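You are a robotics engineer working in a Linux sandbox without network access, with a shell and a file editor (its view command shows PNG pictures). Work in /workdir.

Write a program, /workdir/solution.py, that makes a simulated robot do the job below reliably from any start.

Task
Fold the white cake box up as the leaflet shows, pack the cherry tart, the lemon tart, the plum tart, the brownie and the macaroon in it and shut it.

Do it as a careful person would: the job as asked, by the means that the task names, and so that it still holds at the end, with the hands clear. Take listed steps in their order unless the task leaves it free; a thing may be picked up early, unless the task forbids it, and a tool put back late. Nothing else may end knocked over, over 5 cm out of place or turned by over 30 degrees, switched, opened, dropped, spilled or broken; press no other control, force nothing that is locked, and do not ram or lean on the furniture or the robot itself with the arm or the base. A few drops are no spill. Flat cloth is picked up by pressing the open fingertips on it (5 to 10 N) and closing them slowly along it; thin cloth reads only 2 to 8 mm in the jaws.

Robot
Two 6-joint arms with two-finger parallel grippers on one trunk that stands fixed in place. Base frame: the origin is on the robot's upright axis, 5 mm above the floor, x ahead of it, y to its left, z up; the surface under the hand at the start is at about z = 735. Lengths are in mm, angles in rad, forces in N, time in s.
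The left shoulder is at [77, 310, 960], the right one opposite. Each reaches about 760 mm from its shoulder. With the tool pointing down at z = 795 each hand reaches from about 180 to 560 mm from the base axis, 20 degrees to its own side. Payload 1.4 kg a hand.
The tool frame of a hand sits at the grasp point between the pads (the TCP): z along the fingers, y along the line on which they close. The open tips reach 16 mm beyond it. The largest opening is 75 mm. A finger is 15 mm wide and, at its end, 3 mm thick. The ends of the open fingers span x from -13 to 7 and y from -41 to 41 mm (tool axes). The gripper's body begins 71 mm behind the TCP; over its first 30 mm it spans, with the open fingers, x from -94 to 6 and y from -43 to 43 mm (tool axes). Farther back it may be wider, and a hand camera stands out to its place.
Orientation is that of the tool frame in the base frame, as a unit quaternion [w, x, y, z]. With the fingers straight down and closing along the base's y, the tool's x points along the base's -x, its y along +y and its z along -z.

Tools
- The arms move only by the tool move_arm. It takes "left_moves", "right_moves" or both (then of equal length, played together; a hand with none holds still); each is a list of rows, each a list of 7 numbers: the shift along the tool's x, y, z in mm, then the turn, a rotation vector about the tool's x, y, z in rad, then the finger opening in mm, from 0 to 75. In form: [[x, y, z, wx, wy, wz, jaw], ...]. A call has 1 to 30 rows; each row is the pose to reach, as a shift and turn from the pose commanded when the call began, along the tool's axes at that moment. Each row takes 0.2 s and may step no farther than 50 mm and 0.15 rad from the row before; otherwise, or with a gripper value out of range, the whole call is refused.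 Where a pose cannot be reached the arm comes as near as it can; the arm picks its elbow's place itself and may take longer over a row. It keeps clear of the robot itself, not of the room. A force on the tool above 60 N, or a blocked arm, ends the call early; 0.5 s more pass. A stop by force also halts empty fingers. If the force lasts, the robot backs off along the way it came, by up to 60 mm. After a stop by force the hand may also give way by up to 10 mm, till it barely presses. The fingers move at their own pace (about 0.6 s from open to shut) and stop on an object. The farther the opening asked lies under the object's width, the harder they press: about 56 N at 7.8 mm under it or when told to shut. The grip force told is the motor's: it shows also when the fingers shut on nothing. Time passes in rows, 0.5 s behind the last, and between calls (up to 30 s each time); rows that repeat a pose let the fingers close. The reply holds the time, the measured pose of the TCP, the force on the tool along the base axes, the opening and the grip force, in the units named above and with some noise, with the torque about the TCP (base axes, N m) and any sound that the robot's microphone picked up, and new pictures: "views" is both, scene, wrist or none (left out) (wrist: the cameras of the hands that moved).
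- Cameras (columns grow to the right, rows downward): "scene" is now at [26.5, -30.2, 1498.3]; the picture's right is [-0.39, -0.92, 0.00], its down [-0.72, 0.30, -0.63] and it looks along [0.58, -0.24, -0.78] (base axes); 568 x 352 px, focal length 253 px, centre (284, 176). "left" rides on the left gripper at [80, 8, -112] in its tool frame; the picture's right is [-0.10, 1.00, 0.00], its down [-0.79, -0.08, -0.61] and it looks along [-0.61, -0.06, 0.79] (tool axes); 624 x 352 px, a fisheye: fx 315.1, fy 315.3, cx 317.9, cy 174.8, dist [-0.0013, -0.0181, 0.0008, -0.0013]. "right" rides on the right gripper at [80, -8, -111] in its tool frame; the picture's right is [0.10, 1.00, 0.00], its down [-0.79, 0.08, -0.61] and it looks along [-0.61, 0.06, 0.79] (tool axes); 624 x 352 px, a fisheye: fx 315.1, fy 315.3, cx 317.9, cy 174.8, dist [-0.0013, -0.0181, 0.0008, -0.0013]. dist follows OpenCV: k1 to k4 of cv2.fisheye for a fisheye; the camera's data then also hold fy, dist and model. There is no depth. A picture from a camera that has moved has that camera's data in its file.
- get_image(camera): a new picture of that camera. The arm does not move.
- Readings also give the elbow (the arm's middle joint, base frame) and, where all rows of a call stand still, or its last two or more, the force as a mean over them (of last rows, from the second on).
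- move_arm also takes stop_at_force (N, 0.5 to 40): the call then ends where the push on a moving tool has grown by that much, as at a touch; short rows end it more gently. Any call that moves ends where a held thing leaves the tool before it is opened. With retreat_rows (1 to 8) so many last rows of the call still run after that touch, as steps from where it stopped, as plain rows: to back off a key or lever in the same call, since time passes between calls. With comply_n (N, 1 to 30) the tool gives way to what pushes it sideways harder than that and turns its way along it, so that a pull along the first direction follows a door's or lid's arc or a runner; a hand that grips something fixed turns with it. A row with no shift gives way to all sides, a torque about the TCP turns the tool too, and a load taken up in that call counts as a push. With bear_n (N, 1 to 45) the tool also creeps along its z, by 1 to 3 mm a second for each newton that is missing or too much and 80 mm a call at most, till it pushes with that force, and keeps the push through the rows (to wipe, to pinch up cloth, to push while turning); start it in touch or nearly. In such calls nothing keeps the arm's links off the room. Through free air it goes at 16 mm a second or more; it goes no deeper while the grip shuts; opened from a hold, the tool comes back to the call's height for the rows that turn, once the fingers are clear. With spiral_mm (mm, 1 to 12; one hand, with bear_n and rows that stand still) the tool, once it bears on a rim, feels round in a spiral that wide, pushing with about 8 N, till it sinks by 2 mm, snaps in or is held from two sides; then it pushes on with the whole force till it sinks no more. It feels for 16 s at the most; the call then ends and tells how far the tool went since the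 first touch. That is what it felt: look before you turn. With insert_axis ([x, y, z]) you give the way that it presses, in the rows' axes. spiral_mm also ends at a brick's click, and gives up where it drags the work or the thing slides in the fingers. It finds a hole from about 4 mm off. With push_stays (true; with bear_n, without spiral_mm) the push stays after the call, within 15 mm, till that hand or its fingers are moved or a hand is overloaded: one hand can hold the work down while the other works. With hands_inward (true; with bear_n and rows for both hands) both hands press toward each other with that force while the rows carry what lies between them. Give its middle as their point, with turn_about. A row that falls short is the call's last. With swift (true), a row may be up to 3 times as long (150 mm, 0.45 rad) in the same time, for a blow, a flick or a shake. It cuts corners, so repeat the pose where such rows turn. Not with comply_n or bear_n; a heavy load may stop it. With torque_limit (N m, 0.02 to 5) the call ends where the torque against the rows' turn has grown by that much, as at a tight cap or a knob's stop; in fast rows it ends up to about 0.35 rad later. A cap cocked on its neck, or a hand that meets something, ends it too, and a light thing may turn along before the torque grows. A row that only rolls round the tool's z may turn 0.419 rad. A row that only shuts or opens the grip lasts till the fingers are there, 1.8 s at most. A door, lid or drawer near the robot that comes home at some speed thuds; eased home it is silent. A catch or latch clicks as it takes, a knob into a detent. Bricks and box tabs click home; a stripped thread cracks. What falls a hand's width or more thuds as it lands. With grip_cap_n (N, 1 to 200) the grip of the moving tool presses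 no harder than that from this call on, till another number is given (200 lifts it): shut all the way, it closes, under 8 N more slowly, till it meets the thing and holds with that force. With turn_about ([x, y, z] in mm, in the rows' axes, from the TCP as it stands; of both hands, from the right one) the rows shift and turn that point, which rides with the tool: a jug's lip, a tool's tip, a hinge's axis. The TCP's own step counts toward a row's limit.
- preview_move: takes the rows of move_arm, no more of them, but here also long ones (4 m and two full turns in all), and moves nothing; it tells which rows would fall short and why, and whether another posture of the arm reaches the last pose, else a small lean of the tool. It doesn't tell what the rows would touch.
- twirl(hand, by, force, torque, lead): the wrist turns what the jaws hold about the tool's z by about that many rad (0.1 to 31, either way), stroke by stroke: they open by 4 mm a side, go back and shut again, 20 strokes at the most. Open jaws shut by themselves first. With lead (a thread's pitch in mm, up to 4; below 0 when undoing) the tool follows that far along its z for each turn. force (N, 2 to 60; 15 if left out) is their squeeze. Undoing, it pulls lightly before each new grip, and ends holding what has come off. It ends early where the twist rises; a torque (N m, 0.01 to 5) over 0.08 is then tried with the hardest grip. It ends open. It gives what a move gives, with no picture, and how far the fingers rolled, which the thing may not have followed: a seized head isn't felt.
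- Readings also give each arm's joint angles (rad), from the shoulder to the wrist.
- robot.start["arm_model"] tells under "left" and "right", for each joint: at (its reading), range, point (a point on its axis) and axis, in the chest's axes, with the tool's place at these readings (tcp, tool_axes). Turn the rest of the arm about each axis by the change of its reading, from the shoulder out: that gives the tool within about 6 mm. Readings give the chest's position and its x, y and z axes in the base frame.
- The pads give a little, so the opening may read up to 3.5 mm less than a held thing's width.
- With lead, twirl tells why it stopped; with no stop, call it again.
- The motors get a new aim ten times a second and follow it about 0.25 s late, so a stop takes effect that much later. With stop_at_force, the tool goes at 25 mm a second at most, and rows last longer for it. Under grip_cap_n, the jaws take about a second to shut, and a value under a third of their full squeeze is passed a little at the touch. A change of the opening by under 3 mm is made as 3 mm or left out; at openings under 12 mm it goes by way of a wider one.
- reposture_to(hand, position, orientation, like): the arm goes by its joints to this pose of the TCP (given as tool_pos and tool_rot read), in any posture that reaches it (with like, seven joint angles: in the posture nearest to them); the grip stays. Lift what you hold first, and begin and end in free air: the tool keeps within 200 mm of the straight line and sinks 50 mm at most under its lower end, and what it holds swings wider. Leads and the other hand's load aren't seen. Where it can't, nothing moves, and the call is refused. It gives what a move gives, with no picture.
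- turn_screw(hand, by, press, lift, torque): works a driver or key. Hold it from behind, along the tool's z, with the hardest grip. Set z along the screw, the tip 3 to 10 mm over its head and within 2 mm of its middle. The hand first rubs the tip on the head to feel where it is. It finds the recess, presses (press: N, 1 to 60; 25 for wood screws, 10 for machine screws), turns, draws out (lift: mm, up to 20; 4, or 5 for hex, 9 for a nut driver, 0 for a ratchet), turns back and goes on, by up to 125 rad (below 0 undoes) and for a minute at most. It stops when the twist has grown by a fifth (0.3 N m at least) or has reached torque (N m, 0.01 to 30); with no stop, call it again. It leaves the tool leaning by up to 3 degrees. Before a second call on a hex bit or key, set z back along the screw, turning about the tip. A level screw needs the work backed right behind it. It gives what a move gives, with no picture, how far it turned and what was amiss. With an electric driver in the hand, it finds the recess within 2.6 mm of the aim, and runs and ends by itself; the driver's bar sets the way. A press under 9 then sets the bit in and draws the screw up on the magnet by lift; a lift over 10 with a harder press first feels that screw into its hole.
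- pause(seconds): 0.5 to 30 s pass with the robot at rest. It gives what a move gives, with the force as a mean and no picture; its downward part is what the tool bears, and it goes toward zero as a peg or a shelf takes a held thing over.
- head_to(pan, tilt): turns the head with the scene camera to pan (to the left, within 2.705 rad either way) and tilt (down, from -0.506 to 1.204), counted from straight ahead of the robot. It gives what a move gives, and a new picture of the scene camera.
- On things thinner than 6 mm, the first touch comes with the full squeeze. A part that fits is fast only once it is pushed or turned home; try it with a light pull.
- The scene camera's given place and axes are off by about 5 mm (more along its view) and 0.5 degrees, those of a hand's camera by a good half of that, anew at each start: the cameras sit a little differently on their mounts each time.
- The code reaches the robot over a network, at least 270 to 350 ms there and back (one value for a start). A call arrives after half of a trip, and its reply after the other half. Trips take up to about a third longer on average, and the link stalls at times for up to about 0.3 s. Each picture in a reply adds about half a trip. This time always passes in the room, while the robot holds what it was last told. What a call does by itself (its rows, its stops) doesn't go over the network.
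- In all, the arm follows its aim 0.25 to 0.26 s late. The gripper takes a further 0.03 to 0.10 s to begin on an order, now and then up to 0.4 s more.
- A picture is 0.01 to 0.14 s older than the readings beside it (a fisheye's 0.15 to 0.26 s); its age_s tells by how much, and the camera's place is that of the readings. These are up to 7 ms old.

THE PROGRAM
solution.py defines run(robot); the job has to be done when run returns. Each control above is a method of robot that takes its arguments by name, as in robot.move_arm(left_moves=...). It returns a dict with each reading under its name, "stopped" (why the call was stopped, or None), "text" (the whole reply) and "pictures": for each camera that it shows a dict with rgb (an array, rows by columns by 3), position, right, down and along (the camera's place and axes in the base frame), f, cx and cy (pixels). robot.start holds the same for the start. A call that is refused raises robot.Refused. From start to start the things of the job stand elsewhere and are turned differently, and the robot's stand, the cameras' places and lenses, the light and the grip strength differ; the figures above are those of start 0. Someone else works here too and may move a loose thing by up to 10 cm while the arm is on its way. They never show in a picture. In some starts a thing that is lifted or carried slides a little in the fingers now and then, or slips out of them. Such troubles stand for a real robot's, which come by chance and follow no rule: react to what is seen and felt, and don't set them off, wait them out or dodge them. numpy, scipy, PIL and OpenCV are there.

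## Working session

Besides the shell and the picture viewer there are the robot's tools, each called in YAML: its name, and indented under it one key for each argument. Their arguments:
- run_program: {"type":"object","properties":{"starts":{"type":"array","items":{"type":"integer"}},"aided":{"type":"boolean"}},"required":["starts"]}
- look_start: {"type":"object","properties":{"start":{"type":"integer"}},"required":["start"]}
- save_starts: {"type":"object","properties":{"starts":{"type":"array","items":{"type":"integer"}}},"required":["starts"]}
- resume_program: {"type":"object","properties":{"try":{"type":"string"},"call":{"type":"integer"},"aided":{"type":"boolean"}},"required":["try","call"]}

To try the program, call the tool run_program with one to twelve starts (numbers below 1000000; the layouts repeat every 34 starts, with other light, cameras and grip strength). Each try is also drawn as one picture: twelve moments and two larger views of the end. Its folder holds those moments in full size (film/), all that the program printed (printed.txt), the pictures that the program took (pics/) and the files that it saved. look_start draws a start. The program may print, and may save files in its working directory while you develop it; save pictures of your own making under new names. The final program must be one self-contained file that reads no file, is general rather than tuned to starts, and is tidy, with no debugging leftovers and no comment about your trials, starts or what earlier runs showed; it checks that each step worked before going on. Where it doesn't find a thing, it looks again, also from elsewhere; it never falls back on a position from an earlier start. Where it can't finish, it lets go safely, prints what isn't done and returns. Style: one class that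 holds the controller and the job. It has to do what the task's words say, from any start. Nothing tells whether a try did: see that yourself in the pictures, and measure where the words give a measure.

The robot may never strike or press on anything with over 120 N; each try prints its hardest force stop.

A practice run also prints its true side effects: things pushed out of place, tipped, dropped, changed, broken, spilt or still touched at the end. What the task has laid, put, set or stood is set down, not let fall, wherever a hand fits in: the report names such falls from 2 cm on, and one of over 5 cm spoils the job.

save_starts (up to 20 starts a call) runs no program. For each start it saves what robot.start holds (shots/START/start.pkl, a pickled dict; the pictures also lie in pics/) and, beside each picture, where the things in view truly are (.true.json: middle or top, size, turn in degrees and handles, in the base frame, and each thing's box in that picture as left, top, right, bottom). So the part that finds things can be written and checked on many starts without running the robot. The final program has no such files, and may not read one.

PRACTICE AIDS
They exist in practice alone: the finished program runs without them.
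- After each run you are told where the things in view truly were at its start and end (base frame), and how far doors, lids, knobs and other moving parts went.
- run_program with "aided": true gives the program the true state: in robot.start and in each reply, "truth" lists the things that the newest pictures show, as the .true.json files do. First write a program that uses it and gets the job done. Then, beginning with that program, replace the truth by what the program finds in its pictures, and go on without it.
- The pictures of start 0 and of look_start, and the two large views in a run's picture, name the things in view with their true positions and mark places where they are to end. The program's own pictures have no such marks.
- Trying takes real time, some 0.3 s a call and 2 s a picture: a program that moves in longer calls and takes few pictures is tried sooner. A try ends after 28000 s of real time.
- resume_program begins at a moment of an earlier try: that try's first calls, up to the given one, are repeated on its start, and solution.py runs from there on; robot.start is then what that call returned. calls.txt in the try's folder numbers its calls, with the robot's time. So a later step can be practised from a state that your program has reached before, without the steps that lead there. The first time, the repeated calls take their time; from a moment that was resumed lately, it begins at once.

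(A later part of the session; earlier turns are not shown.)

```bash
cd /workdir && for n in 18 28 48 57 67 75; do echo "== $n"; awk '/PACK/{p=1} p' runs/135_start$n/notes.txt | grep -v ' see ' | sed -E 's/  +/ /g; s/\[ /[/g; s/\.([] ])/\1/g; s/ \[.pack.*//; s/ cpu.*//' | cut -c1-120 | awk '/SHUT THE/{exit} {print}' | head -${N:-32}; done
```

```text
== 18
215 PACK THE CHERRY TART (left (475 94 754 -30 25 0 10) (453 -111 740 -30 25 0 10)) room 29
219 FAIL the cherry tart is not where it was
224 PACK THE CHERRY TART (left (484 36 737 -120 35 0 10) (453 -111 740 -60 35 0 10)) room 21
228 FAIL the cherry tart is not where it was
232 PACK THE CHERRY TART (right (484 36 737 75 25 0 10) (448 -40 740 15 25 0 10)) room 22
236 cherry tart at [488 59] err [1 21 -4 0] tilt 25
237 cherry tart at [486 60] err [-1 22 -4 0] tilt 25
242 FAIL the jaws did not close on the cherry tart
245 PACK THE CHERRY TART (right (486 60 734 -15 35 0 10) (453 -50 740 60 35 0 10)) room 21
248 cherry tart at [476 31] err [-4 4 -8 0] tilt 0
249 cherry tart at [476 30] err [-4 3 -10 0] tilt 0
252 grip 2 0.0 37.8 3.1
255 cherry tart in [453 -119] err [-5 2 -6 0] tilt 0
255 PACK THE LEMON TART (left (492 176 749 -15 25 0 10) (453 -51 740 15 25 0 10)) room 20
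259 lemon tart at [491 182] err [-9 7 -4 0] tilt 0
260 lemon tart at [493 181] err [-7 6 -6 0] tilt 0
263 grip 2 0.0 36.7 4.4
266 lemon tart in [453 -50] err [-7 2 -2 0] tilt 0
266 PACK THE PLUM TART (left (504 254 749 0 25 0 10) (357 -123 740 -30 25 0 10)) room 29
269 plum tart at [507 261] err [-6 7 -7 0] tilt 0
270 plum tart at [507 261] err [-6 7 -8 0] tilt 0
274 grip 3 0.0 39.4 1.6
277 plum tart in [357 -122] err [-3 2 -5 0] tilt 0
277 PACK THE BROWNIE (left (558 122 749 5 25 0 11) (355 -54 740 -30 25 0 11)) room 22
280 brownie at [562 124] err [-2 5 -11 1] tilt 0
281 brownie at [564 126] err [-0 7 -12 1] tilt 0
286 grip 4 0.0 37.1 1.9
289 brownie in [354 -51] err [0 -2 -11 0] tilt 0
289 PACK THE MACAROON (left (574 213 749 -15 25 0 6) (405 -87 740 0 25 0 6)) room 30
292 macaroon at [574 217] err [-7 7 -5 0] tilt 0
293 macaroon at [574 218] err [-7 8 -5 0] tilt 0
306 grip 12 40.9 39.8 2.9
== 28
206 PACK THE CHERRY TART (left (322 301 762 30 25 0 10) (468 -109 749 -30 25 0 10)) room 26
209 FAIL the cherry tart is not where it was
213 PACK THE CHERRY TART (left (314 302 758 -45 35 0 10) (469 -109 749 -60 35 0 10)) room 21
216 cherry tart at [330 275] err [0 1 -5 0] tilt 0
217 cherry tart at [332 271] err [2 -3 -7 0] tilt 0
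222 grip 4 0.0 35.6 2.2
225 cherry tart in [464 -107] err [2 -0 -2 0] tilt 0
225 PACK THE LEMON TART (left (390 278 758 0 25 0 10) (463 -40 749 -75 25 0 10)) room 23
229 lemon tart at [385 280] err [-8 4 4 0] tilt 0
230 lemon tart at [384 280] err [-9 4 4 0] tilt 0
235 grip 4 0.0 34.7 2.5
236 !! stopped in row 14 (left hand): the held thing left the tool; the commanded pack
237 FAIL the lemon tart slipped out of the jaws
243 PACK THE LEMON TART (left (384 280 764 -15 35 0 10) (463 -39 749 -75 35 0 10)) room 27
246 lemon tart at [405 113] err [-5 5 2 0] tilt 0
247 lemon tart at [406 111] err [-4 3 0 0] tilt 0
251 grip 3 0.0 35.6 1.9
254 lemon tart in [463 -38] err [0 7 2 0] tilt 0
254 PACK THE PLUM TART (left (466 253 758 0 25 0 10) (372 -117 749 -30 25 0 10)) room 21
257 plum tart at [466 255] err [0 4 -4 0] tilt 0
258 plum tart at [466 256] err [-0 5 -4 0] tilt 0
263 grip 4 0.0 33.8 3.6
266 plum tart in [373 -119] err [2 -1 -2 0] tilt 0
266 PACK THE BROWNIE (left (322 215 758 67 25 0 11) (366 -48 749 -30 25 0 11)) room 22
270 brownie at [327 226] err [2 8 -8 1] tilt 0
272 brownie at [323 216] err [-2 -2 -9 1] tilt 0
276 grip 3 0.0 37.2 1.8
279 brownie in [364 -45] err [5 -2 -7 1] tilt 0
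279 PACK THE MACAROON (left (412 194 758 -15 25 0 6) (418 -79 749 0 25 0 6)) room 24
282 macaroon at [409 196] err [-2 5 1 0] tilt 0
283 macaroon at [410 196] err [-1 5 -1 0] tilt 0
295 grip 11 41.3 40.3 1.7
== 48
232 PACK THE CHERRY TART (left (418 34 748 -30 35 0 10) (460 -166 736 -45 35 0 10)) room 32
234 cherry tart at [383 171] err [-39 160 10 0] tilt 76
234 brownie at [484 70] err [-6 -19 -2 -21] tilt 0
235 cherry tart at [376 175] err [-46 164 6 0] tilt 76
236 cherry tart at [379 174] err [-43 163 6 0] tilt 76
241 grip 4 0.0 39.1 3.5
244 cherry tart in [463 -171] err [41 -182 2 0] tilt 76
244 PACK THE LEMON TART (left (404 96 745 -30 35 0 10) (465 -102 736 -75 35 0 10)) room 30
248 lemon tart at [399 99] err [-6 -10 -4 0] tilt 0
249 lemon tart at [400 98] err [-5 -11 -5 0] tilt 0
253 grip 3 0.0 38.4 5.3
256 lemon tart in [465 -99] err [-6 -15 -0 0] tilt 0
256 PACK THE PLUM TART None room 20
258 FAIL the plum tart is not to be seen
260 PACK THE PLUM TART None room 20
262 FAIL the plum tart is not to be seen
264 PACK THE PLUM TART None room 20
266 FAIL the plum tart is not to be seen
268 PACK THE PLUM TART None room 20
270 brownie at [486 70] err [-2 -20 -2 -21] tilt 0
270 FAIL the plum tart is not to be seen
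270 END t 1114
== 57
231 PACK THE CHERRY TART (right (500 190 759 30 44 0 10) (489 -90 743 45 44 0 10)) room 27
234 cherry tart at [504 200] err [10 9 -5 0] tilt 0
235 cherry tart at [506 200] err [12 9 -6 0] tilt 0
239 grip 3 0.0 41.0 2.1
242 cherry tart in [490 -158] err [12 8 -1 0] tilt 0
242 PACK THE LEMON TART (left (493 118 752 -30 35 0 10) (490 -92 743 -75 35 0 10)) room 26
246 lemon tart at [495 119] err [10 8 -5 0] tilt 0
247 lemon tart at [495 120] err [10 9 -5 0] tilt 0
252 grip 4 0.0 41.5 2.4
255 lemon tart in [489 -93] err [10 5 -3 0] tilt 0
255 PACK THE PLUM TART (left (484 38 752 -30 25 0 10) (398 -169 743 -30 25 0 10)) room 21
259 plum tart at [483 41] err [7 9 -1 0] tilt 0
260 plum tart at [484 43] err [8 11 -3 0] tilt 0
263 grip 2 0.0 41.0 1.9
266 plum tart in [401 -170] err [10 8 0 0] tilt 0
266 PACK THE BROWNIE (left (430 172 752 24 25 0 11) (392 -99 743 -30 25 0 11)) room 21
270 brownie at [427 173] err [11 9 -8 0] tilt 0
271 brownie at [427 173] err [11 9 -7 0] tilt 0
275 grip 3 0.0 35.5 1.7
276 !! stopped in row 17 (left hand): the held thing left the tool; the commanded pack
277 FAIL the brownie slipped out of the jaws
283 PACK THE BROWNIE (left (427 173 746 -88 35 0 11) (393 -101 743 -105 35 0 11)) room 31
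286 brownie at [386 -0] err [8 28 -1 42] tilt 90
287 brownie at [388 -3] err [10 25 -1 37] tilt 90
292 FAIL the jaws did not close on the brownie
295 PACK THE BROWNIE (right (388 -3 740 93 15 0 11) (391 -103 742 -30 15 0 11)) room 20
298 brownie at [399 -21] err [23 16 -3 11] tilt 90
299 brownie at [401 -27] err [26 9 -3 10] tilt 90
304 grip 4 0.0 34.5 3.6
308 FAIL the box does not look as it should
312 SLIDE [358.5 -187.5 159.8] -> [445 -125 185]
312 grip (sideR r+1/0/0 0) 15 of 15
== 67
231 PACK THE CHERRY TART (left (702 99 755 -45 52 0 10) (480 -135 738 -30 48 0 10)) room 11
235 cherry tart at [703 106] err [4 8 -11 0] tilt 0
236 cherry tart at [704 108] err [5 10 -10 0] tilt 0
241 grip 4 0.0 41.4 1.8
244 cherry tart in [483 -139] err [16 -2 -8 0] tilt 0
244 PACK THE LEMON TART (left (627 87 747 -15 35 0 10) (473 -66 738 -75 35 0 10)) room 26
248 lemon tart at [619 92] err [-2 11 -4 0] tilt 0
249 lemon tart at [620 92] err [-1 11 -6 0] tilt 0
253 grip 3 0.0 39.9 3.5
256 lemon tart in [473 -62] err [6 9 -1 0] tilt 0
256 PACK THE PLUM TART (left (549 68 747 -30 25 0 10) (382 -144 738 -30 25 0 10)) room 22
259 plum tart at [545 71] err [2 8 -6 0] tilt 0
260 plum tart at [545 73] err [2 10 -7 0] tilt 0
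263 grip 2 0.0 39.7 2.9
266 plum tart in [382 -143] err [7 3 -3 0] tilt 0
266 PACK THE BROWNIE (left (652 168 747 23 35 0 11) (376 -75 738 -90 35 0 11)) room 28
270 brownie at [651 177] err [3 14 -12 0] tilt 0
271 brownie at [652 178] err [4 15 -12 0] tilt 0
274 grip 2 0.0 33.2 5.4
277 brownie in [372 -91] err [4 -25 -6 -10] tilt 0
277 PACK THE MACAROON (left (566 150 747 -15 25 0 6) (428 -106 738 0 25 0 6)) room 27
280 macaroon at [559 155] err [-1 12 -4 0] tilt 0
281 macaroon at [559 155] err [-1 12 -5 0] tilt 0
295 grip 13 40.9 39.5 2.2
298 macaroon in [427 -104] err [5 4 1 0] tilt 0
== 75
214 PACK THE CHERRY TART (left (683 107 753 -15 44 0 10) (482 -158 737 -30 44 0 10)) room 23
218 cherry tart at [687 117] err [10 9 -6 0] tilt 0
219 cherry tart at [691 117] err [14 9 -8 0] tilt 0
222 grip 2 0.0 35.5 2.2
225 cherry tart in [482 -159] err [16 1 -4 0] tilt 0
225 PACK THE LEMON TART (left (668 35 746 -30 44 0 10) (387 -169 738 0 44 0 10)) room 8
230 lemon tart at [665 40] err [6 10 -1 0] tilt 0
231 lemon tart at [665 41] err [6 11 -2 0] tilt 0
236 grip 4 0.0 33.1 3.7
239 lemon tart in [391 -169] err [10 4 2 0] tilt 0
239 PACK THE PLUM TART (right (650 -43 746 15 44 0 10) (481 -89 737 60 44 0 10)) room 24
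244 plum tart at [660 -40] err [20 8 -3 0] tilt 0
245 plum tart at [660 -43] err [19 5 -1 0] tilt 0
250 grip 4 0.0 33.3 4.1
253 plum tart in [471 -93] err [12 2 -3 0] tilt 0
253 PACK THE BROWNIE (left (604 89 746 13 35 0 11) (381 -98 737 -90 35 0 11)) room 30
256 brownie at [609 97] err [13 7 -10 1] tilt 0
257 brownie at [608 97] err [12 7 -9 -1] tilt 0
262 grip 4 0.0 35.7 3.2
265 brownie in [377 -113] err [9 -19 -3 2] tilt 0
265 PACK THE MACAROON (right (586 6 746 30 35 0 6) (431 -129 737 15 35 0 6)) room 18
269 FAIL the macaroon is not where it was
273 PACK THE MACAROON (right (586 6 746 45 35 0 6) (432 -129 737 15 35 0 6)) room 18
277 FAIL the macaroon is not where it was
281 PACK THE MACAROON (right (586 6 746 15 35 0 6) (432 -129 737 15 35 0 6)) room 18
285 FAIL the macaroon is not where it was
289 PACK THE MACAROON (right (586 6 746 60 35 0 6) (432 -129 737 15 35 0 6)) room 18
293 FAIL the macaroon is not where it was
295 END t 1209
```

```bash
cd /workdir && cat dev/ov.py; cat > /tmp/t.py <<'E'
import sys; sys.path.insert(0,'/workdir/dev')
from ov import *
import cv2
ims=[]
for run,n,h in (('135_start75',237,'left'),('135_start28',264,'left'),('135_start57',253,'left'),('135_start67',242,'left'),('135_start75',263,'left'),('135_start67',275,'left')):
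    L=load(run); s,r,e=at(L,n); im=r['pictures'][h]['rgb'][150:352,200:430]; ims.append(cv2.resize(im,None,fx=2,fy=2,interpolation=cv2.INTER_CUBIC))
    T=s.tool(h); print(run,n,r[h+'_gripper_width'],[(t['name'],t['tilt'],S.apply(S.inverse(T),t['centre']).round()) for t in r['truth'] if t['name'] in S.PASTRIES and np.linalg.norm(t['centre']-T[:3,3])<45])
cv2.imwrite('/tmp/a.png',np.vstack([np.hstack(ims[:3]),np.hstack(ims[3:])])[...,::-1])
E
rm -f /tmp/*.png; python3 /tmp/t.py
```

```text
"""ov.py cols scale run:cam:call ... : pictures with the filter's overlay (state after the call's look); cam in capitals: no overlay"""
import sys; sys.path.insert(0,'/workdir/dev')
from logs import *
import solution as S
class R: pass
def at(L,n,after=True):
    rb=R(); rb.start=L[0][1]; st=S.__dict__.pop('STATE',None); s=S.Dev(rb); by={e['n']:(r,e) for _,r,e in L if e}
    s.__dict__.update(copy.deepcopy(by[n+1][1]['pre'])); s.goal={h:S.Way(*g) for h,g in s.goal.items()}; r,e=by[n]
    if not after: s.x,s.P,_,s.mount=copy.deepcopy(e['see'])
    s.log=[('',r,{})]
    return s,r,e
if __name__=='__main__':
    ims=[];lab=[];C={}; k=float(sys.argv[2])
    for a in sys.argv[3:]:
        run,c,ns=a.split(':'); run=runs(run.replace('_','_start'))[0]; L=C.setdefault(run,None) or load(run); C[run]=L
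        for n in map(int,ns.split(',')):
            s,r,e=at(L,n)
            for cc,p in r['pictures'].items():
                if cc[0] in c.lower():
                    im=s.overlay(cc,p) if cc[0] in c else cv2.resize(p['rgb'],None,fx=2,fy=2,interpolation=cv2.INTER_CUBIC)
                    if cc=='scene':
                        u,v=(2*S.project(p,S.apply(S.inverse(s.camera(cc,p)),S.apply(s.box(),[0,30,0])))).astype(int); u=np.clip(u,240,896); v=np.clip(v,135,569); im=im[v-135:v+135,u-240:u+240]
                    ims.append(cv2.resize(im,(int(624*k),int(352*k)),interpolation=cv2.INTER_AREA)); lab.append(f'{run[9:]} {cc[0]}{n}')
    sheet(ims,int(sys.argv[1]),'/tmp/a.png',1,lab)
135_start75 237 33.3 [('lemon tart', 1, array([ 9., -3.,  8.]))]
135_start28 264 33.8 [('plum tart', 0, array([-1., -1.,  9.]))]
135_start57 253 41.5 [('lemon tart', 0, array([ -3., -12.,  11.]))]
135_start67 242 41.4 [('cherry tart', 5, array([11., -7.,  5.]))]
135_start75 263 35.7 [('brownie', 1, array([  1., -11.,   5.]))]
135_start67 275 33.4 [('brownie', 1, array([ 3., -8.,  4.]))]
```

View /tmp/a.png

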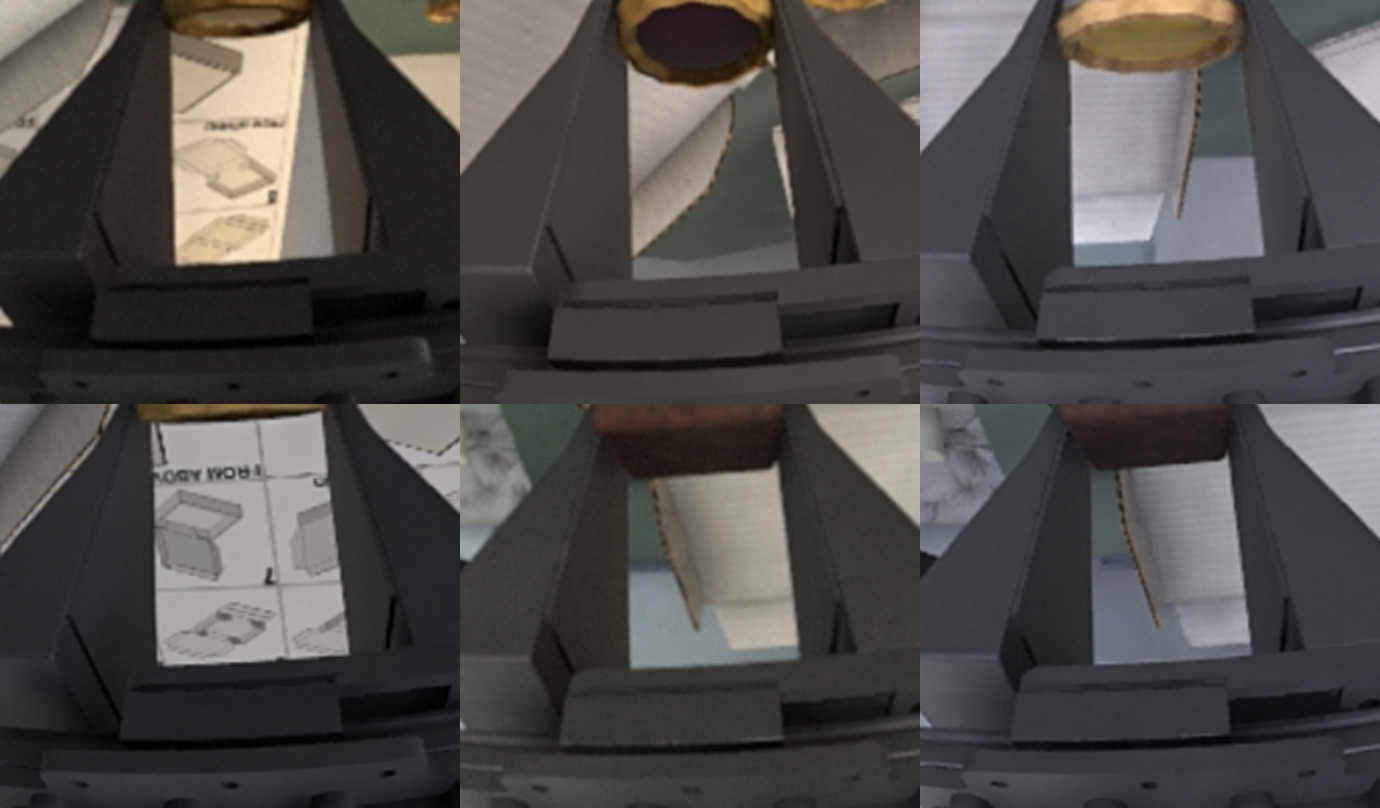

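```bash
cd /workdir && cat > /tmp/t.py <<'E'
import sys; sys.path.insert(0,'/workdir/dev')
from ov import *
for run in runs('134*'):
    L=load(run); cur=[]
    for i,(nm,r,e) in enumerate(L):
        if e and e.get('args',{}).get('grip_cap_n')==2.5:
            h='left' if 'left_moves' in e['args'] else 'right'
            if not cur:
                s,r,e=at(L,e['n']); T=s.tool(h); p=S.apply(T,S.TIP-5*S.UP); k=min(s.loose,key=lambda k:np.linalg.norm(s.loose[k][:2]-p[:2]))
                cur=[run[9:],k[:4],'p%d'%np.degrees(np.arccos(-T[2,2])),'z%d'%(p[2]-s.loose[k][2])]
            cur.append(f"{r[h+'_gripper_width']:.0f}:{r[h+'_grasp_force']}"+'*'*bool(r['stopped']))
        elif cur:
            if cur[1]!='maca': print(*cur[:19])
            cur=[]
E
python3 /tmp/t.py
```

```text
17 cher p25 z11 45:1.3 46:0.1 44:1.2 43:1.8
17 lemo p24 z11 46:0.1 46:0.7 44:0.8 42:2.1*
17 plum p25 z11 45:0.6 44:1.0 43:1.6
17 brow p25 z13 40:0.3 38:1.4 40:0.4 37:1.7
20 cher p25 z13 45:1.2 45:2.3
20 lemo p25 z11 45:0.9 46:0.1 44:3.3
20 plum p24 z10 45:1.9
20 brow p24 z12 40:0.0 38:1.8
21 cher p34 z14 46:0.6 44:1.1 44:1.3 43:1.9
21 lemo p25 z13 46:0.0 44:0.7 45:0.1 43:1.6
21 plum p24 z12 46:0.1 46:0.9 43:1.5 43:1.7
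21 brow p24 z13 39:0.6 40:0.7 37:1.3 38:0.6 38:0.0* 37:0.1* 35:0.9 33:1.1 33:1.9
22 cher p24 z11 45:0.2 46:0.1 45:0.7 44:0.5* 40:1.1* 40:1.0* 39:1.6*
22 cher p35 z13 45:0.1 44:0.7 45:0.7 44:0.4* 41:1.9*
22 lemo p25 z10 46:0.4 44:0.0 43:0.3 42:0.4 44:0.2 41:1.3* 37:5.3*
22 plum p25 z12 45:0.1 46:0.6 44:0.8 43:0.4 40:1.1* 40:1.6*
22 brow p26 z12 40:0.4 40:0.7 39:2.0
24 cher p24 z9 45:0.3 46:0.1 43:1.8
24 lemo p25 z12 46:0.3 46:0.1 44:1.5 41:2.5*
24 lemo p34 z14 45:0.4 44:0.3 43:0.3 44:0.1 42:1.3 43:1.3* 40:3.4*
24 plum p24 z11 45:0.7 46:0.9 44:1.5 43:2.3
24 brow p24 z11 40:0.3 38:0.9 40:0.8 37:1.9
25 cher p34 z13 45:0.9 44:2.2
25 lemo p24 z11 45:0.9 46:0.1 44:2.3
25 plum p35 z14 46:0.5 44:2.0
25 brow p24 z14 39:1.7
26 cher p35 z12 45:0.6 44:0.9 45:0.3 43:1.1 42:0.9 42:2.1
26 lemo p34 z12 45:0.9 44:1.6
26 plum p35 z10 45:0.6 44:0.8 45:0.5 43:1.1 42:0.9* 40:3.7*
26 brow p24 z12 39:0.2 38:0.7 37:0.3 38:0.4 36:5.4
26 brow p35 z12 41:0.0 38:0.7 37:1.0 36:0.7 35:1.7*
28 cher p24 z13 45:0.3 44:0.5 45:0.4 42:1.2 43:0.6 40:1.4* 39:1.8*
28 cher p43 z10 45:0.8 46:0.0 43:0.1 44:0.1* 40:1.8
28 lemo p24 z12 46:0.4 44:0.6 43:0.0 42:0.5 41:1.6*
28 lemo p33 z11 45:0.1 46:0.0 43:0.5 44:0.4* 42:0.3 40:1.1* 42:0.3* 40:0.8 40:1.3* 39:0.6 37:1.3* 38:1.1* 36:1.5* 33:4.0*
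28 lemo p34 z11 45:0.0 46:0.0 46:0.1 42:0.1 42:0.5 42:0.0 41:0.1 40:5.8
28 lemo p34 z11 46:0.3 46:0.0 45:0.2 42:0.8 43:0.0* 36:4.3*
28 plum p24 z13 45:0.5 46:0.1 43:0.6 42:1.4 44:1.2 43:1.6
28 brow p24 z14 39:0.4 40:0.3 38:1.9
34 cher p59 z15 45:0.0 44:0.6 43:0.8 45:0.0 41:0.2 40:0.1 40:0.1 41:0.1 38:0.1 38:0.0 38:0.0 36:0.0 36:0.0 34:0.1 36:0.1
34 cher p52 z11 46:0.1 44:0.5 45:0.3 43:0.2 42:1.1 40:1.3* 39:2.5*
67 cher p52 z11 46:0.2 46:0.0 44:0.4 43:0.5 42:1.0* 40:2.6*
67 cher p52 z17 46:0.1 46:0.1 45:0.4 43:0.9 35:11.9*
67 cher p43 z15 46:0.1 46:0.1 43:0.5 42:1.4 42:1.1 43:1.1 42:0.1* 38:3.0*
75 cher p44 z10 46:0.2 46:0.2 45:0.3 44:0.7* 44:0.9* 40:1.6*
75 cher p59 z13 46:0.7 46:0.1 43:0.3 42:0.3 42:1.2* 40:1.9*
75 cher p44 z11 45:0.7 46:0.7 43:0.3 44:0.5 43:0.3* 43:0.1* 42:0.8* 41:0.4* 38:1.0* 39:1.3* 37:1.3* 38:0.8* 37:1.8*
```

```bash
cd /workdir && cat > dev/pt.py <<'E'
"""pt.py RUN kind [from to]: when a pastry truly moved"""
import sys; sys.path.insert(0,'/workdir/dev')
from ov import *
L=load(runs(sys.argv[1].replace('_','_start'))[0])
for kind in sys.argv[2].split(','):
    last=None; ln=0
    for nm,r,e in L:
        for t in r.get('truth',[]):
            if kind in t['name']:
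                k=np.r_[t['centre'],t['tilt']/3]; n=e['n'] if e else 0
                if last is None or abs(k-last).max()>1.5: print(kind,f'{ln}..{n}',e and e['tag'],t['centre'],'tilt',t['tilt'],'yaw',t['yaw']); last=k
                ln=n; break
E
python3 dev/pt.py 135_67 cherry,brownie,lemon; python3 dev/pt.py 135_48 cherry,board; python3 dev/pt.py 135_18 cherry;  python3 dev/pt.py 135_28 cherry,lemon; python3 dev/pt.py 135_57 brownie,maca; python3 dev/pt.py 135_34 lemon,plum
```

```text
cherry 0..0 None [729.0, 100.0, 761.0] tilt 0 yaw 14.0
cherry 11..12 draw_board/draw_board/draw [699.0, 98.0, 761.0] tilt 0 yaw 13.0
cherry 241..242 work/attempt/pack [464.0, -136.0, 810.0] tilt 5 yaw 28.0
cherry 242..243 attempt/pack/set_down [467.0, -137.0, 752.0] tilt 0 yaw 26.0
cherry 301..302 attempt/shut/bring_down [467.0, -139.0, 752.0] tilt 0 yaw 27.0
cherry 303..304 attempt/shut/bring_down [466.0, -135.0, 752.0] tilt 0 yaw 25.0
brownie 0..0 None [677.0, 164.0, 763.0] tilt 0 yaw 22.0
brownie 11..12 draw_board/draw_board/draw [648.0, 163.0, 763.0] tilt 0 yaw 21.0
brownie 274..275 work/attempt/pack [369.0, -66.0, 817.0] tilt 1 yaw -91.0
brownie 275..276 attempt/pack/set_down [368.0, -66.0, 755.0] tilt 1 yaw -91.0
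brownie 301..302 attempt/shut/bring_down [368.0, -68.0, 754.0] tilt 0 yaw -91.0
brownie 303..304 attempt/shut/bring_down [368.0, -62.0, 754.0] tilt 0 yaw -92.0
brownie 306..307 shut/bring_down/tuck [370.0, -73.0, 754.0] tilt 0 yaw -93.0
brownie 309..310 shut/bring_down/tuck [367.0, -65.0, 754.0] tilt 0 yaw -93.0
brownie 310..311 shut/bring_down/tuck [366.0, -61.0, 754.0] tilt 0 yaw -93.0
brownie 311..312 shut/bring_down/tuck [367.0, -63.0, 754.0] tilt 0 yaw -93.0
lemon 0..0 None [651.0, 82.0, 761.0] tilt 0 yaw 51.0
lemon 11..12 draw_board/draw_board/draw [621.0, 81.0, 761.0] tilt 0 yaw 50.0
lemon 253..254 work/attempt/pack [466.0, -70.0, 813.0] tilt 1 yaw -10.0
lemon 254..255 attempt/pack/set_down [466.0, -70.0, 752.0] tilt 0 yaw -10.0
lemon 301..302 attempt/shut/bring_down [466.0, -72.0, 752.0] tilt 0 yaw -9.0
lemon 303..304 attempt/shut/bring_down [467.0, -69.0, 752.0] tilt 0 yaw -11.0
lemon 306..308 shut/bring_down/tuck [469.0, -81.0, 752.0] tilt 0 yaw -12.0
lemon 309..310 shut/bring_down/tuck [466.0, -73.0, 752.0] tilt 0 yaw -11.0
lemon 310..311 shut/bring_down/tuck [465.0, -69.0, 752.0] tilt 0 yaw -11.0
lemon 311..312 shut/bring_down/tuck [466.0, -71.0, 752.0] tilt 0 yaw -11.0
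cherry 0..0 None [428.0, 33.0, 758.0] tilt 0 yaw -72.0
cherry 138..139 double_wall/roll_down/level_inner_wall [422.0, 11.0, 769.0] tilt 76 yaw -31.0
board 0..0 None [440.0, 121.0, 741.0] tilt 0 yaw 18.0
cherry 0..0 None [475.0, 95.0, 765.0] tilt 0 yaw -101.0
cherry 131..132 double_wall/roll_down/level_inner_wall [488.0, 34.0, 758.0] tilt 21 yaw -94.0
cherry 213..214 make_room/slide/slide [487.0, 38.0, 758.0] tilt 25 yaw -93.0
cherry 241..242 close_on/close_on/set_jaws [484.0, 32.0, 752.0] tilt 0 yaw -93.0
cherry 242..243 let_go/lift_off/park [480.0, 27.0, 752.0] tilt 0 yaw -89.0
cherry 252..253 work/attempt/pack [456.0, -120.0, 817.0] tilt 1 yaw -75.0
cherry 253..254 attempt/pack/set_down [458.0, -121.0, 755.0] tilt 0 yaw -74.0
cherry 314..315 attempt/shut/bring_down [458.0, -118.0, 755.0] tilt 0 yaw -75.0
cherry 0..0 None [314.0, 300.0, 771.0] tilt 0 yaw 163.0
cherry 208..209 attempt/pack/take [330.0, 274.0, 771.0] tilt 0 yaw 165.0
cherry 222..223 work/attempt/pack [462.0, -104.0, 826.0] tilt 2 yaw -166.0
cherry 223..224 attempt/pack/set_down [462.0, -106.0, 764.0] tilt 2 yaw -165.0
cherry 224..225 attempt/pack/set_down [462.0, -107.0, 762.0] tilt 0 yaw -165.0
cherry 303..304 attempt/shut/bring_down [463.0, -103.0, 762.0] tilt 0 yaw -166.0
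lemon 0..0 None [390.0, 276.0, 771.0] tilt 0 yaw -160.0
lemon 219..220 take/close_on/close_on [393.0, 276.0, 771.0] tilt 0 yaw -160.0
lemon 235..236 work/attempt/pack [410.0, 108.0, 759.0] tilt 0 yaw -175.0
lemon 251..252 work/attempt/pack [463.0, -40.0, 819.0] tilt 1 yaw 125.0
lemon 252..253 attempt/pack/set_down [462.0, -45.0, 762.0] tilt 0 yaw 125.0
lemon 303..304 attempt/shut/bring_down [464.0, -41.0, 762.0] tilt 0 yaw 124.0
brownie 0..0 None [416.0, 164.0, 765.0] tilt 0 yaw 92.0
brownie 275..276 work/attempt/pack [378.0, -28.0, 761.0] tilt 90 yaw 146.0
brownie 291..292 close_on/close_on/set_jaws [376.0, -34.0, 761.0] tilt 90 yaw 66.0
brownie 292..293 let_go/lift_off/park [376.0, -37.0, 761.0] tilt 90 yaw 97.0
brownie 303..304 close_on/close_on/set_jaws [374.0, -33.0, 761.0] tilt 89 yaw 96.0
brownie 304..305 work/attempt/pack [368.0, -89.0, 821.0] tilt 97 yaw -151.0
brownie 305..306 work/attempt/pack [430.0, -55.0, 753.0] tilt 0 yaw -9.0
brownie 307..308 attempt/pack/set_down [435.0, -59.0, 753.0] tilt 0 yaw -6.0
brownie 314..315 make_room/slide/slide [443.0, -26.0, 753.0] tilt 0 yaw 3.0
brownie 324..325 close_on/close_on/set_jaws [450.0, -28.0, 753.0] tilt 0 yaw 3.0
brownie 325..326 work/attempt/pack [363.0, -91.0, 806.0] tilt 1 yaw -138.0
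brownie 326..327 attempt/pack/set_down [363.0, -96.0, 756.0] tilt 0 yaw -138.0
brownie 360..361 attempt/shut/bring_down [363.0, -89.0, 756.0] tilt 0 yaw -139.0
brownie 362..363 shut/bring_down/tuck [363.0, -98.0, 756.0] tilt 0 yaw -138.0
brownie 363..364 shut/bring_down/tuck [364.0, -104.0, 756.0] tilt 0 yaw -138.0
brownie 368..369 shut/bring_down/tuck [363.0, -105.0, 753.0] tilt 2 yaw -138.0
brownie 372..373 attempt/shut/bring_down [362.0, -98.0, 754.0] tilt 0 yaw -140.0
brownie 386..399 work/attempt/look_again [362.0, -84.0, 753.0] tilt 0 yaw -141.0
maca 0..0 None [406.0, 74.0, 766.0] tilt 0 yaw 84.0
maca 291..292 close_on/close_on/set_jaws [400.0, 76.0, 766.0] tilt 0 yaw 82.0
maca 314..315 make_room/slide/slide [400.0, 78.0, 766.0] tilt 0 yaw 82.0
maca 324..325 close_on/close_on/set_jaws [400.0, 81.0, 766.0] tilt 0 yaw 81.0
maca 347..348 close_on/close_on/set_jaws [401.0, 79.0, 766.0] tilt 0 yaw 80.0
maca 352..353 work/attempt/pack [419.0, -149.0, 814.0] tilt 1 yaw 65.0
maca 353..354 attempt/pack/set_down [422.0, -148.0, 757.0] tilt 0 yaw 64.0
maca 360..361 attempt/shut/bring_down [422.0, -142.0, 757.0] tilt 0 yaw 64.0
maca 362..363 shut/bring_down/tuck [422.0, -151.0, 757.0] tilt 0 yaw 64.0
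lemon 0..0 None [743.0, 71.0, 758.0] tilt 0 yaw 120.0
lemon 9..10 draw_board/draw_board/draw [713.0, 76.0, 758.0] tilt 0 yaw 120.0
lemon 244..245 close_on/close_on/set_jaws [715.0, 80.0, 758.0] tilt 0 yaw 120.0
lemon 245..246 work/attempt/pack [510.0, -82.0, 811.0] tilt 11 yaw 45.0
lemon 246..247 attempt/pack/set_down [510.0, -84.0, 750.0] tilt 4 yaw 46.0
lemon 324..325 attempt/shut/bring_down [512.0, -79.0, 749.0] tilt 0 yaw 43.0
lemon 327..329 shut/bring_down/tuck [512.0, -90.0, 749.0] tilt 0 yaw 43.0
plum 0..0 None [731.0, -8.0, 758.0] tilt 0 yaw 157.0
plum 9..10 draw_board/draw_board/draw [702.0, -3.0, 758.0] tilt 0 yaw 157.0
plum 281..282 work/attempt/pack [409.0, -133.0, 808.0] tilt 12 yaw 83.0
plum 282..283 attempt/pack/set_down [408.0, -138.0, 750.0] tilt 3 yaw 83.0
plum 324..325 attempt/shut/bring_down [407.0, -129.0, 749.0] tilt 0 yaw 81.0
```

```bash
cd /workdir && cat > /tmp/t.py <<'E'
import sys; sys.path.insert(0,'/workdir/dev')
from ov import *
for run in runs('134*'):
    L=load(run)
    for i,(nm,r,e) in enumerate(L[:-2]):
        if e and e.get('args',{}).get('grip_cap_n')==2.5 and L[i+1][2]['args'].get('grip_cap_n')!=2.5:
            h='left' if 'left_moves' in e['args'] else 'right'
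            s,r,e=at(L,e['n']); T=s.tool(h); p=S.apply(T,S.TIP-5*S.UP); k=min(s.loose,key=lambda k:np.linalg.norm(s.loose[k][:2]-p[:2]))
            r2=L[i+1][1]; t=[t for t in r2.get('truth',[]) if t['name']==k]
            if k!='macaroon': print(run[9:],e['n'],k[:4],'order %.1f'%s.goal[h].jaw,f"{r[h+'_gripper_width']}:{r[h+'_grasp_force']}"+'*'*bool(r['stopped']),'dt %.1f'%(r['t']-L[i-1][1]['t']),f"-> {r2[h+'_gripper_width']}:{r2[h+'_grasp_force']}",t and (round(t[0]['centre'][2]-s.x[2]),t[0]['tilt']))
E
python3 /tmp/t.py; python3 - <<'E'
import sys; sys.path.insert(0,'/workdir/dev')
from ov import *
L=load('134_start67')
for n in (262,263,264): 
    s,r,e=at(L,n); print('\n'.join(l[:260] for l in r['text'].split('\n') if not any(w in l for w in ('right_','chest','head','elbow','joint','rot'))))
E
```

```text
17 260 cher order 44.1 43.0:1.8 dt 2.1 -> 43.0:1.6 (68, 1)
17 274 lemo order 44.1 41.6:2.1* dt 1.9 -> 43.8:0.7 (71, 1)
17 287 plum order 44.9 43.4:1.6 dt 2.6 -> 43.4:1.1 (74, 1)
17 301 brow order 38.1 36.8:1.7 dt 2.0 -> 36.8:1.7 (80, 1)
20 291 cher order 45.7 44.6:2.3 dt 2.0 -> 44.6:2.2 (75, 0)
20 304 lemo order 44.9 43.6:3.3 dt 2.4 -> 43.6:3.9 (72, 1)
20 314 plum order 46.5 44.9:1.9 dt 3.0 -> 44.9:1.8 (78, 0)
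20 327 brow order 39.7 38.3:1.8 dt 2.4 -> 38.3:1.8 (79, 0)
21 228 cher order 44.1 43.0:1.9 dt 2.4 -> 43.0:2.1 (77, 1)
21 244 lemo order 44.1 42.8:1.6 dt 2.1 -> 42.8:1.8 (77, 0)
21 258 plum order 44.1 42.8:1.7 dt 2.0 -> 42.8:2.1 (78, 1)
21 278 brow order 34.1 32.8:1.9 dt 2.1 -> 32.8:1.9 (85, 2)
22 265 cher order 41.7 39.3:1.6* dt 1.7 -> 41.4:0.1 (27, 0)
22 284 cher order 43.3 40.7:1.9* dt 1.8 -> 42.8:0.1 (84, 1)
22 303 lemo order 41.7 37.2:5.3* dt 1.9 -> 41.8:0.4 (85, 2)
22 319 plum order 42.5 39.9:1.6* dt 1.8 -> 42.9:0.2 (74, 2)
22 333 brow order 38.9 39.3:2.0 dt 2.1 -> 39.5:3.1 (92, 2)
24 233 cher order 44.9 43.4:1.8 dt 2.3 -> 43.4:0.8 (86, 0)
24 249 lemo order 44.1 41.4:2.5* dt 2.2 -> 44.2:0.1 (28, 0)
24 270 lemo order 41.7 39.5:3.4* dt 2.1 -> 42.0:1.7 (72, 1)
24 285 plum order 44.1 43.1:2.3 dt 2.4 -> 43.1:1.1 (74, 1)
24 300 brow order 38.1 37.0:1.9 dt 2.4 -> 37.0:2.4 (78, 1)
25 219 cher order 45.7 44.3:2.2 dt 2.5 -> 44.3:1.7 (78, 0)
25 232 lemo order 44.9 43.5:2.3 dt 2.2 -> 43.5:1.9 (76, 1)
25 251 plum order 45.7 43.9:2.0 dt 2.3 -> 43.9:2.1 (76, 1)
25 263 brow order 40.5 39.1:1.7 dt 3.1 -> 39.1:0.9 (79, 1)
26 249 cher order 42.5 41.9:2.1 dt 2.1 -> 41.8:1.6 (81, 1)
26 261 lemo order 45.7 44.1:1.6 dt 2.9 -> 44.1:0.6 (79, 1)
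26 278 plum order 42.5 40.0:3.7* dt 2.0 -> 42.3:1.4 (73, 1)
26 293 brow order 37.3 36.2:5.4 dt 3.3 -> 37.3:0.1 (27, 0)
26 313 brow order 37.3 34.9:1.7* dt 1.9 -> 37.3:1.0 (82, 1)
28 219 cher order 41.7 39.4:1.8* dt 1.9 -> 41.5:0.2 []
28 241 cher order 43.3 40.3:1.8 dt 2.9 -> 43.4:0.1 (70, 1)
28 257 lemo order 43.3 40.9:1.6* dt 1.8 -> 43.4:0.1 (25, 0)
28 287 lemo order 36.1 33.2:4.0* dt 2.3 -> 35.6:0.1 (25, 0)
28 311 lemo order 40.9 40.0:5.8 dt 3.1 -> 38.8:0.1 (25, 0)
28 333 lemo order 42.5 35.6:4.3* dt 1.9 -> 42.8:0.1 (74, 0)
28 349 plum order 42.5 43.1:1.6 dt 2.2 -> 43.1:1.3 (73, 0)
28 363 brow order 38.9 37.5:1.9 dt 2.2 -> 37.5:2.3 (79, 1)
34 237 cher order 32.1 32.8:0.1 dt 2.2 -> 50.8:0.1 (28, 0)
34 274 cher order 41.7 38.9:2.5* dt 1.9 -> 41.2:0.0 (28, 0)
67 241 cher order 42.5 40.1:2.6* dt 2.2 -> 43.5:0.1 (26, 0)
67 263 cher order 43.3 35.3:11.9* dt 2.5 -> 43.0:0.0 (26, 0)
67 290 cher order 40.9 38.2:3.0* dt 1.9 -> 41.2:0.1 (14, 180)
75 266 cher order 42.5 39.8:1.6* dt 1.8 -> 42.9:0.1 (26, 0)
75 289 cher order 42.5 40.2:1.9* dt 2.0 -> 42.2:0.1 (26, 180)
75 322 cher order 36.9 37.0:1.8* dt 2.3 -> 37.0:1.4 (26, 180)
t: 1044.7
left_tool_pos: [694.8, 82.6, 778.5]
left_ft_force: [-0.7, 0.3, -0.5]
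left_mean force: [-0.53, -0.12, -0.56]
left_moment: [-0.01, -0.05, 0.02]
left_gripper_width: 42.6
left_grasp_force: 0.9
t: 1047.2
left_tool_pos: [694.9, 82.6, 778.6]
left_ft_force: [0.7, -0.2, -0.7]
left_mean force: [-0.32, 0.0, -0.61]
left_moment: [-0.04, -0.03, 0.02]
left_gripper_width: 35.3
left_grasp_force: 11.9
stopped in row 6 (left hand): the held thing left the tool; the commanded pose is now the measured one
t: 1052.7
left_tool_pos: [462.9, -149.2, 831.8]
left_ft_force: [-0.7, 1.1, -0.4]
left_moment: [0.01, -0.02, -0.06]
left_gripper_width: 43.0
left_grasp_force: 0.0
```

```bash
cd /workdir && cat > dev/e_grip.py <<'E'
def jaws(s,h,jaw,rows=1,cap=200,**k):
    s.goal[h]=s.goal[h]._replace(jaw=float(jaw)); t=s.reading['t']
    r=s.call('move_arm',grip_cap_n=cap,**{h+'_moves':[[0.]*6+[float(jaw)]]*rows},**k)
    return f"{r[h+'_gripper_width']-jaw:+.1f}:{r[h+'_grasp_force']}"+'*'*bool(r['stopped'])
def exp(s):
    s.survey(); s.draw_board()
    s.berth=lambda hand: np.r_[400,60*(1 if hand=='left' else -1),s.x[2]+50]
    out=[]
    def set_jaws(h,jaw,rows):
        if out: return
        out.append(str(s.truth[kind]['centre']))
        for jaw in PASTRIES[kind].width-np.arange(-1,9,1.):
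            jaws(s,h,jaw+4.5); out.append(f'{jaw:.0f}'+jaws(s,h,jaw,2))
            if s.reading[h+'_grasp_force']>3: break
    s.set_jaws=set_jaws; s.holds=lambda *a: True
    for kind in PASTRIES:
        try:
            out.clear(); h,start,end=s.take(kind)
            r=s.move(**{h:s.carrying(start,start,s.goal[h].jaw)[:1]},speed=110,hold=10,views='wrist'); t=s.truth[kind]
            s.say('@',kind[:4],h[0],start.pitch,*out,'->',r[h+'_gripper_width'],r[h+'_grasp_force'],t['centre'],t['tilt'])
            s.set_down(h,kind,start)
        except Trouble as t: s.failed('x',t)
E
dev/mk.sh dev/e_grip.py
```

```text
(no output)
```

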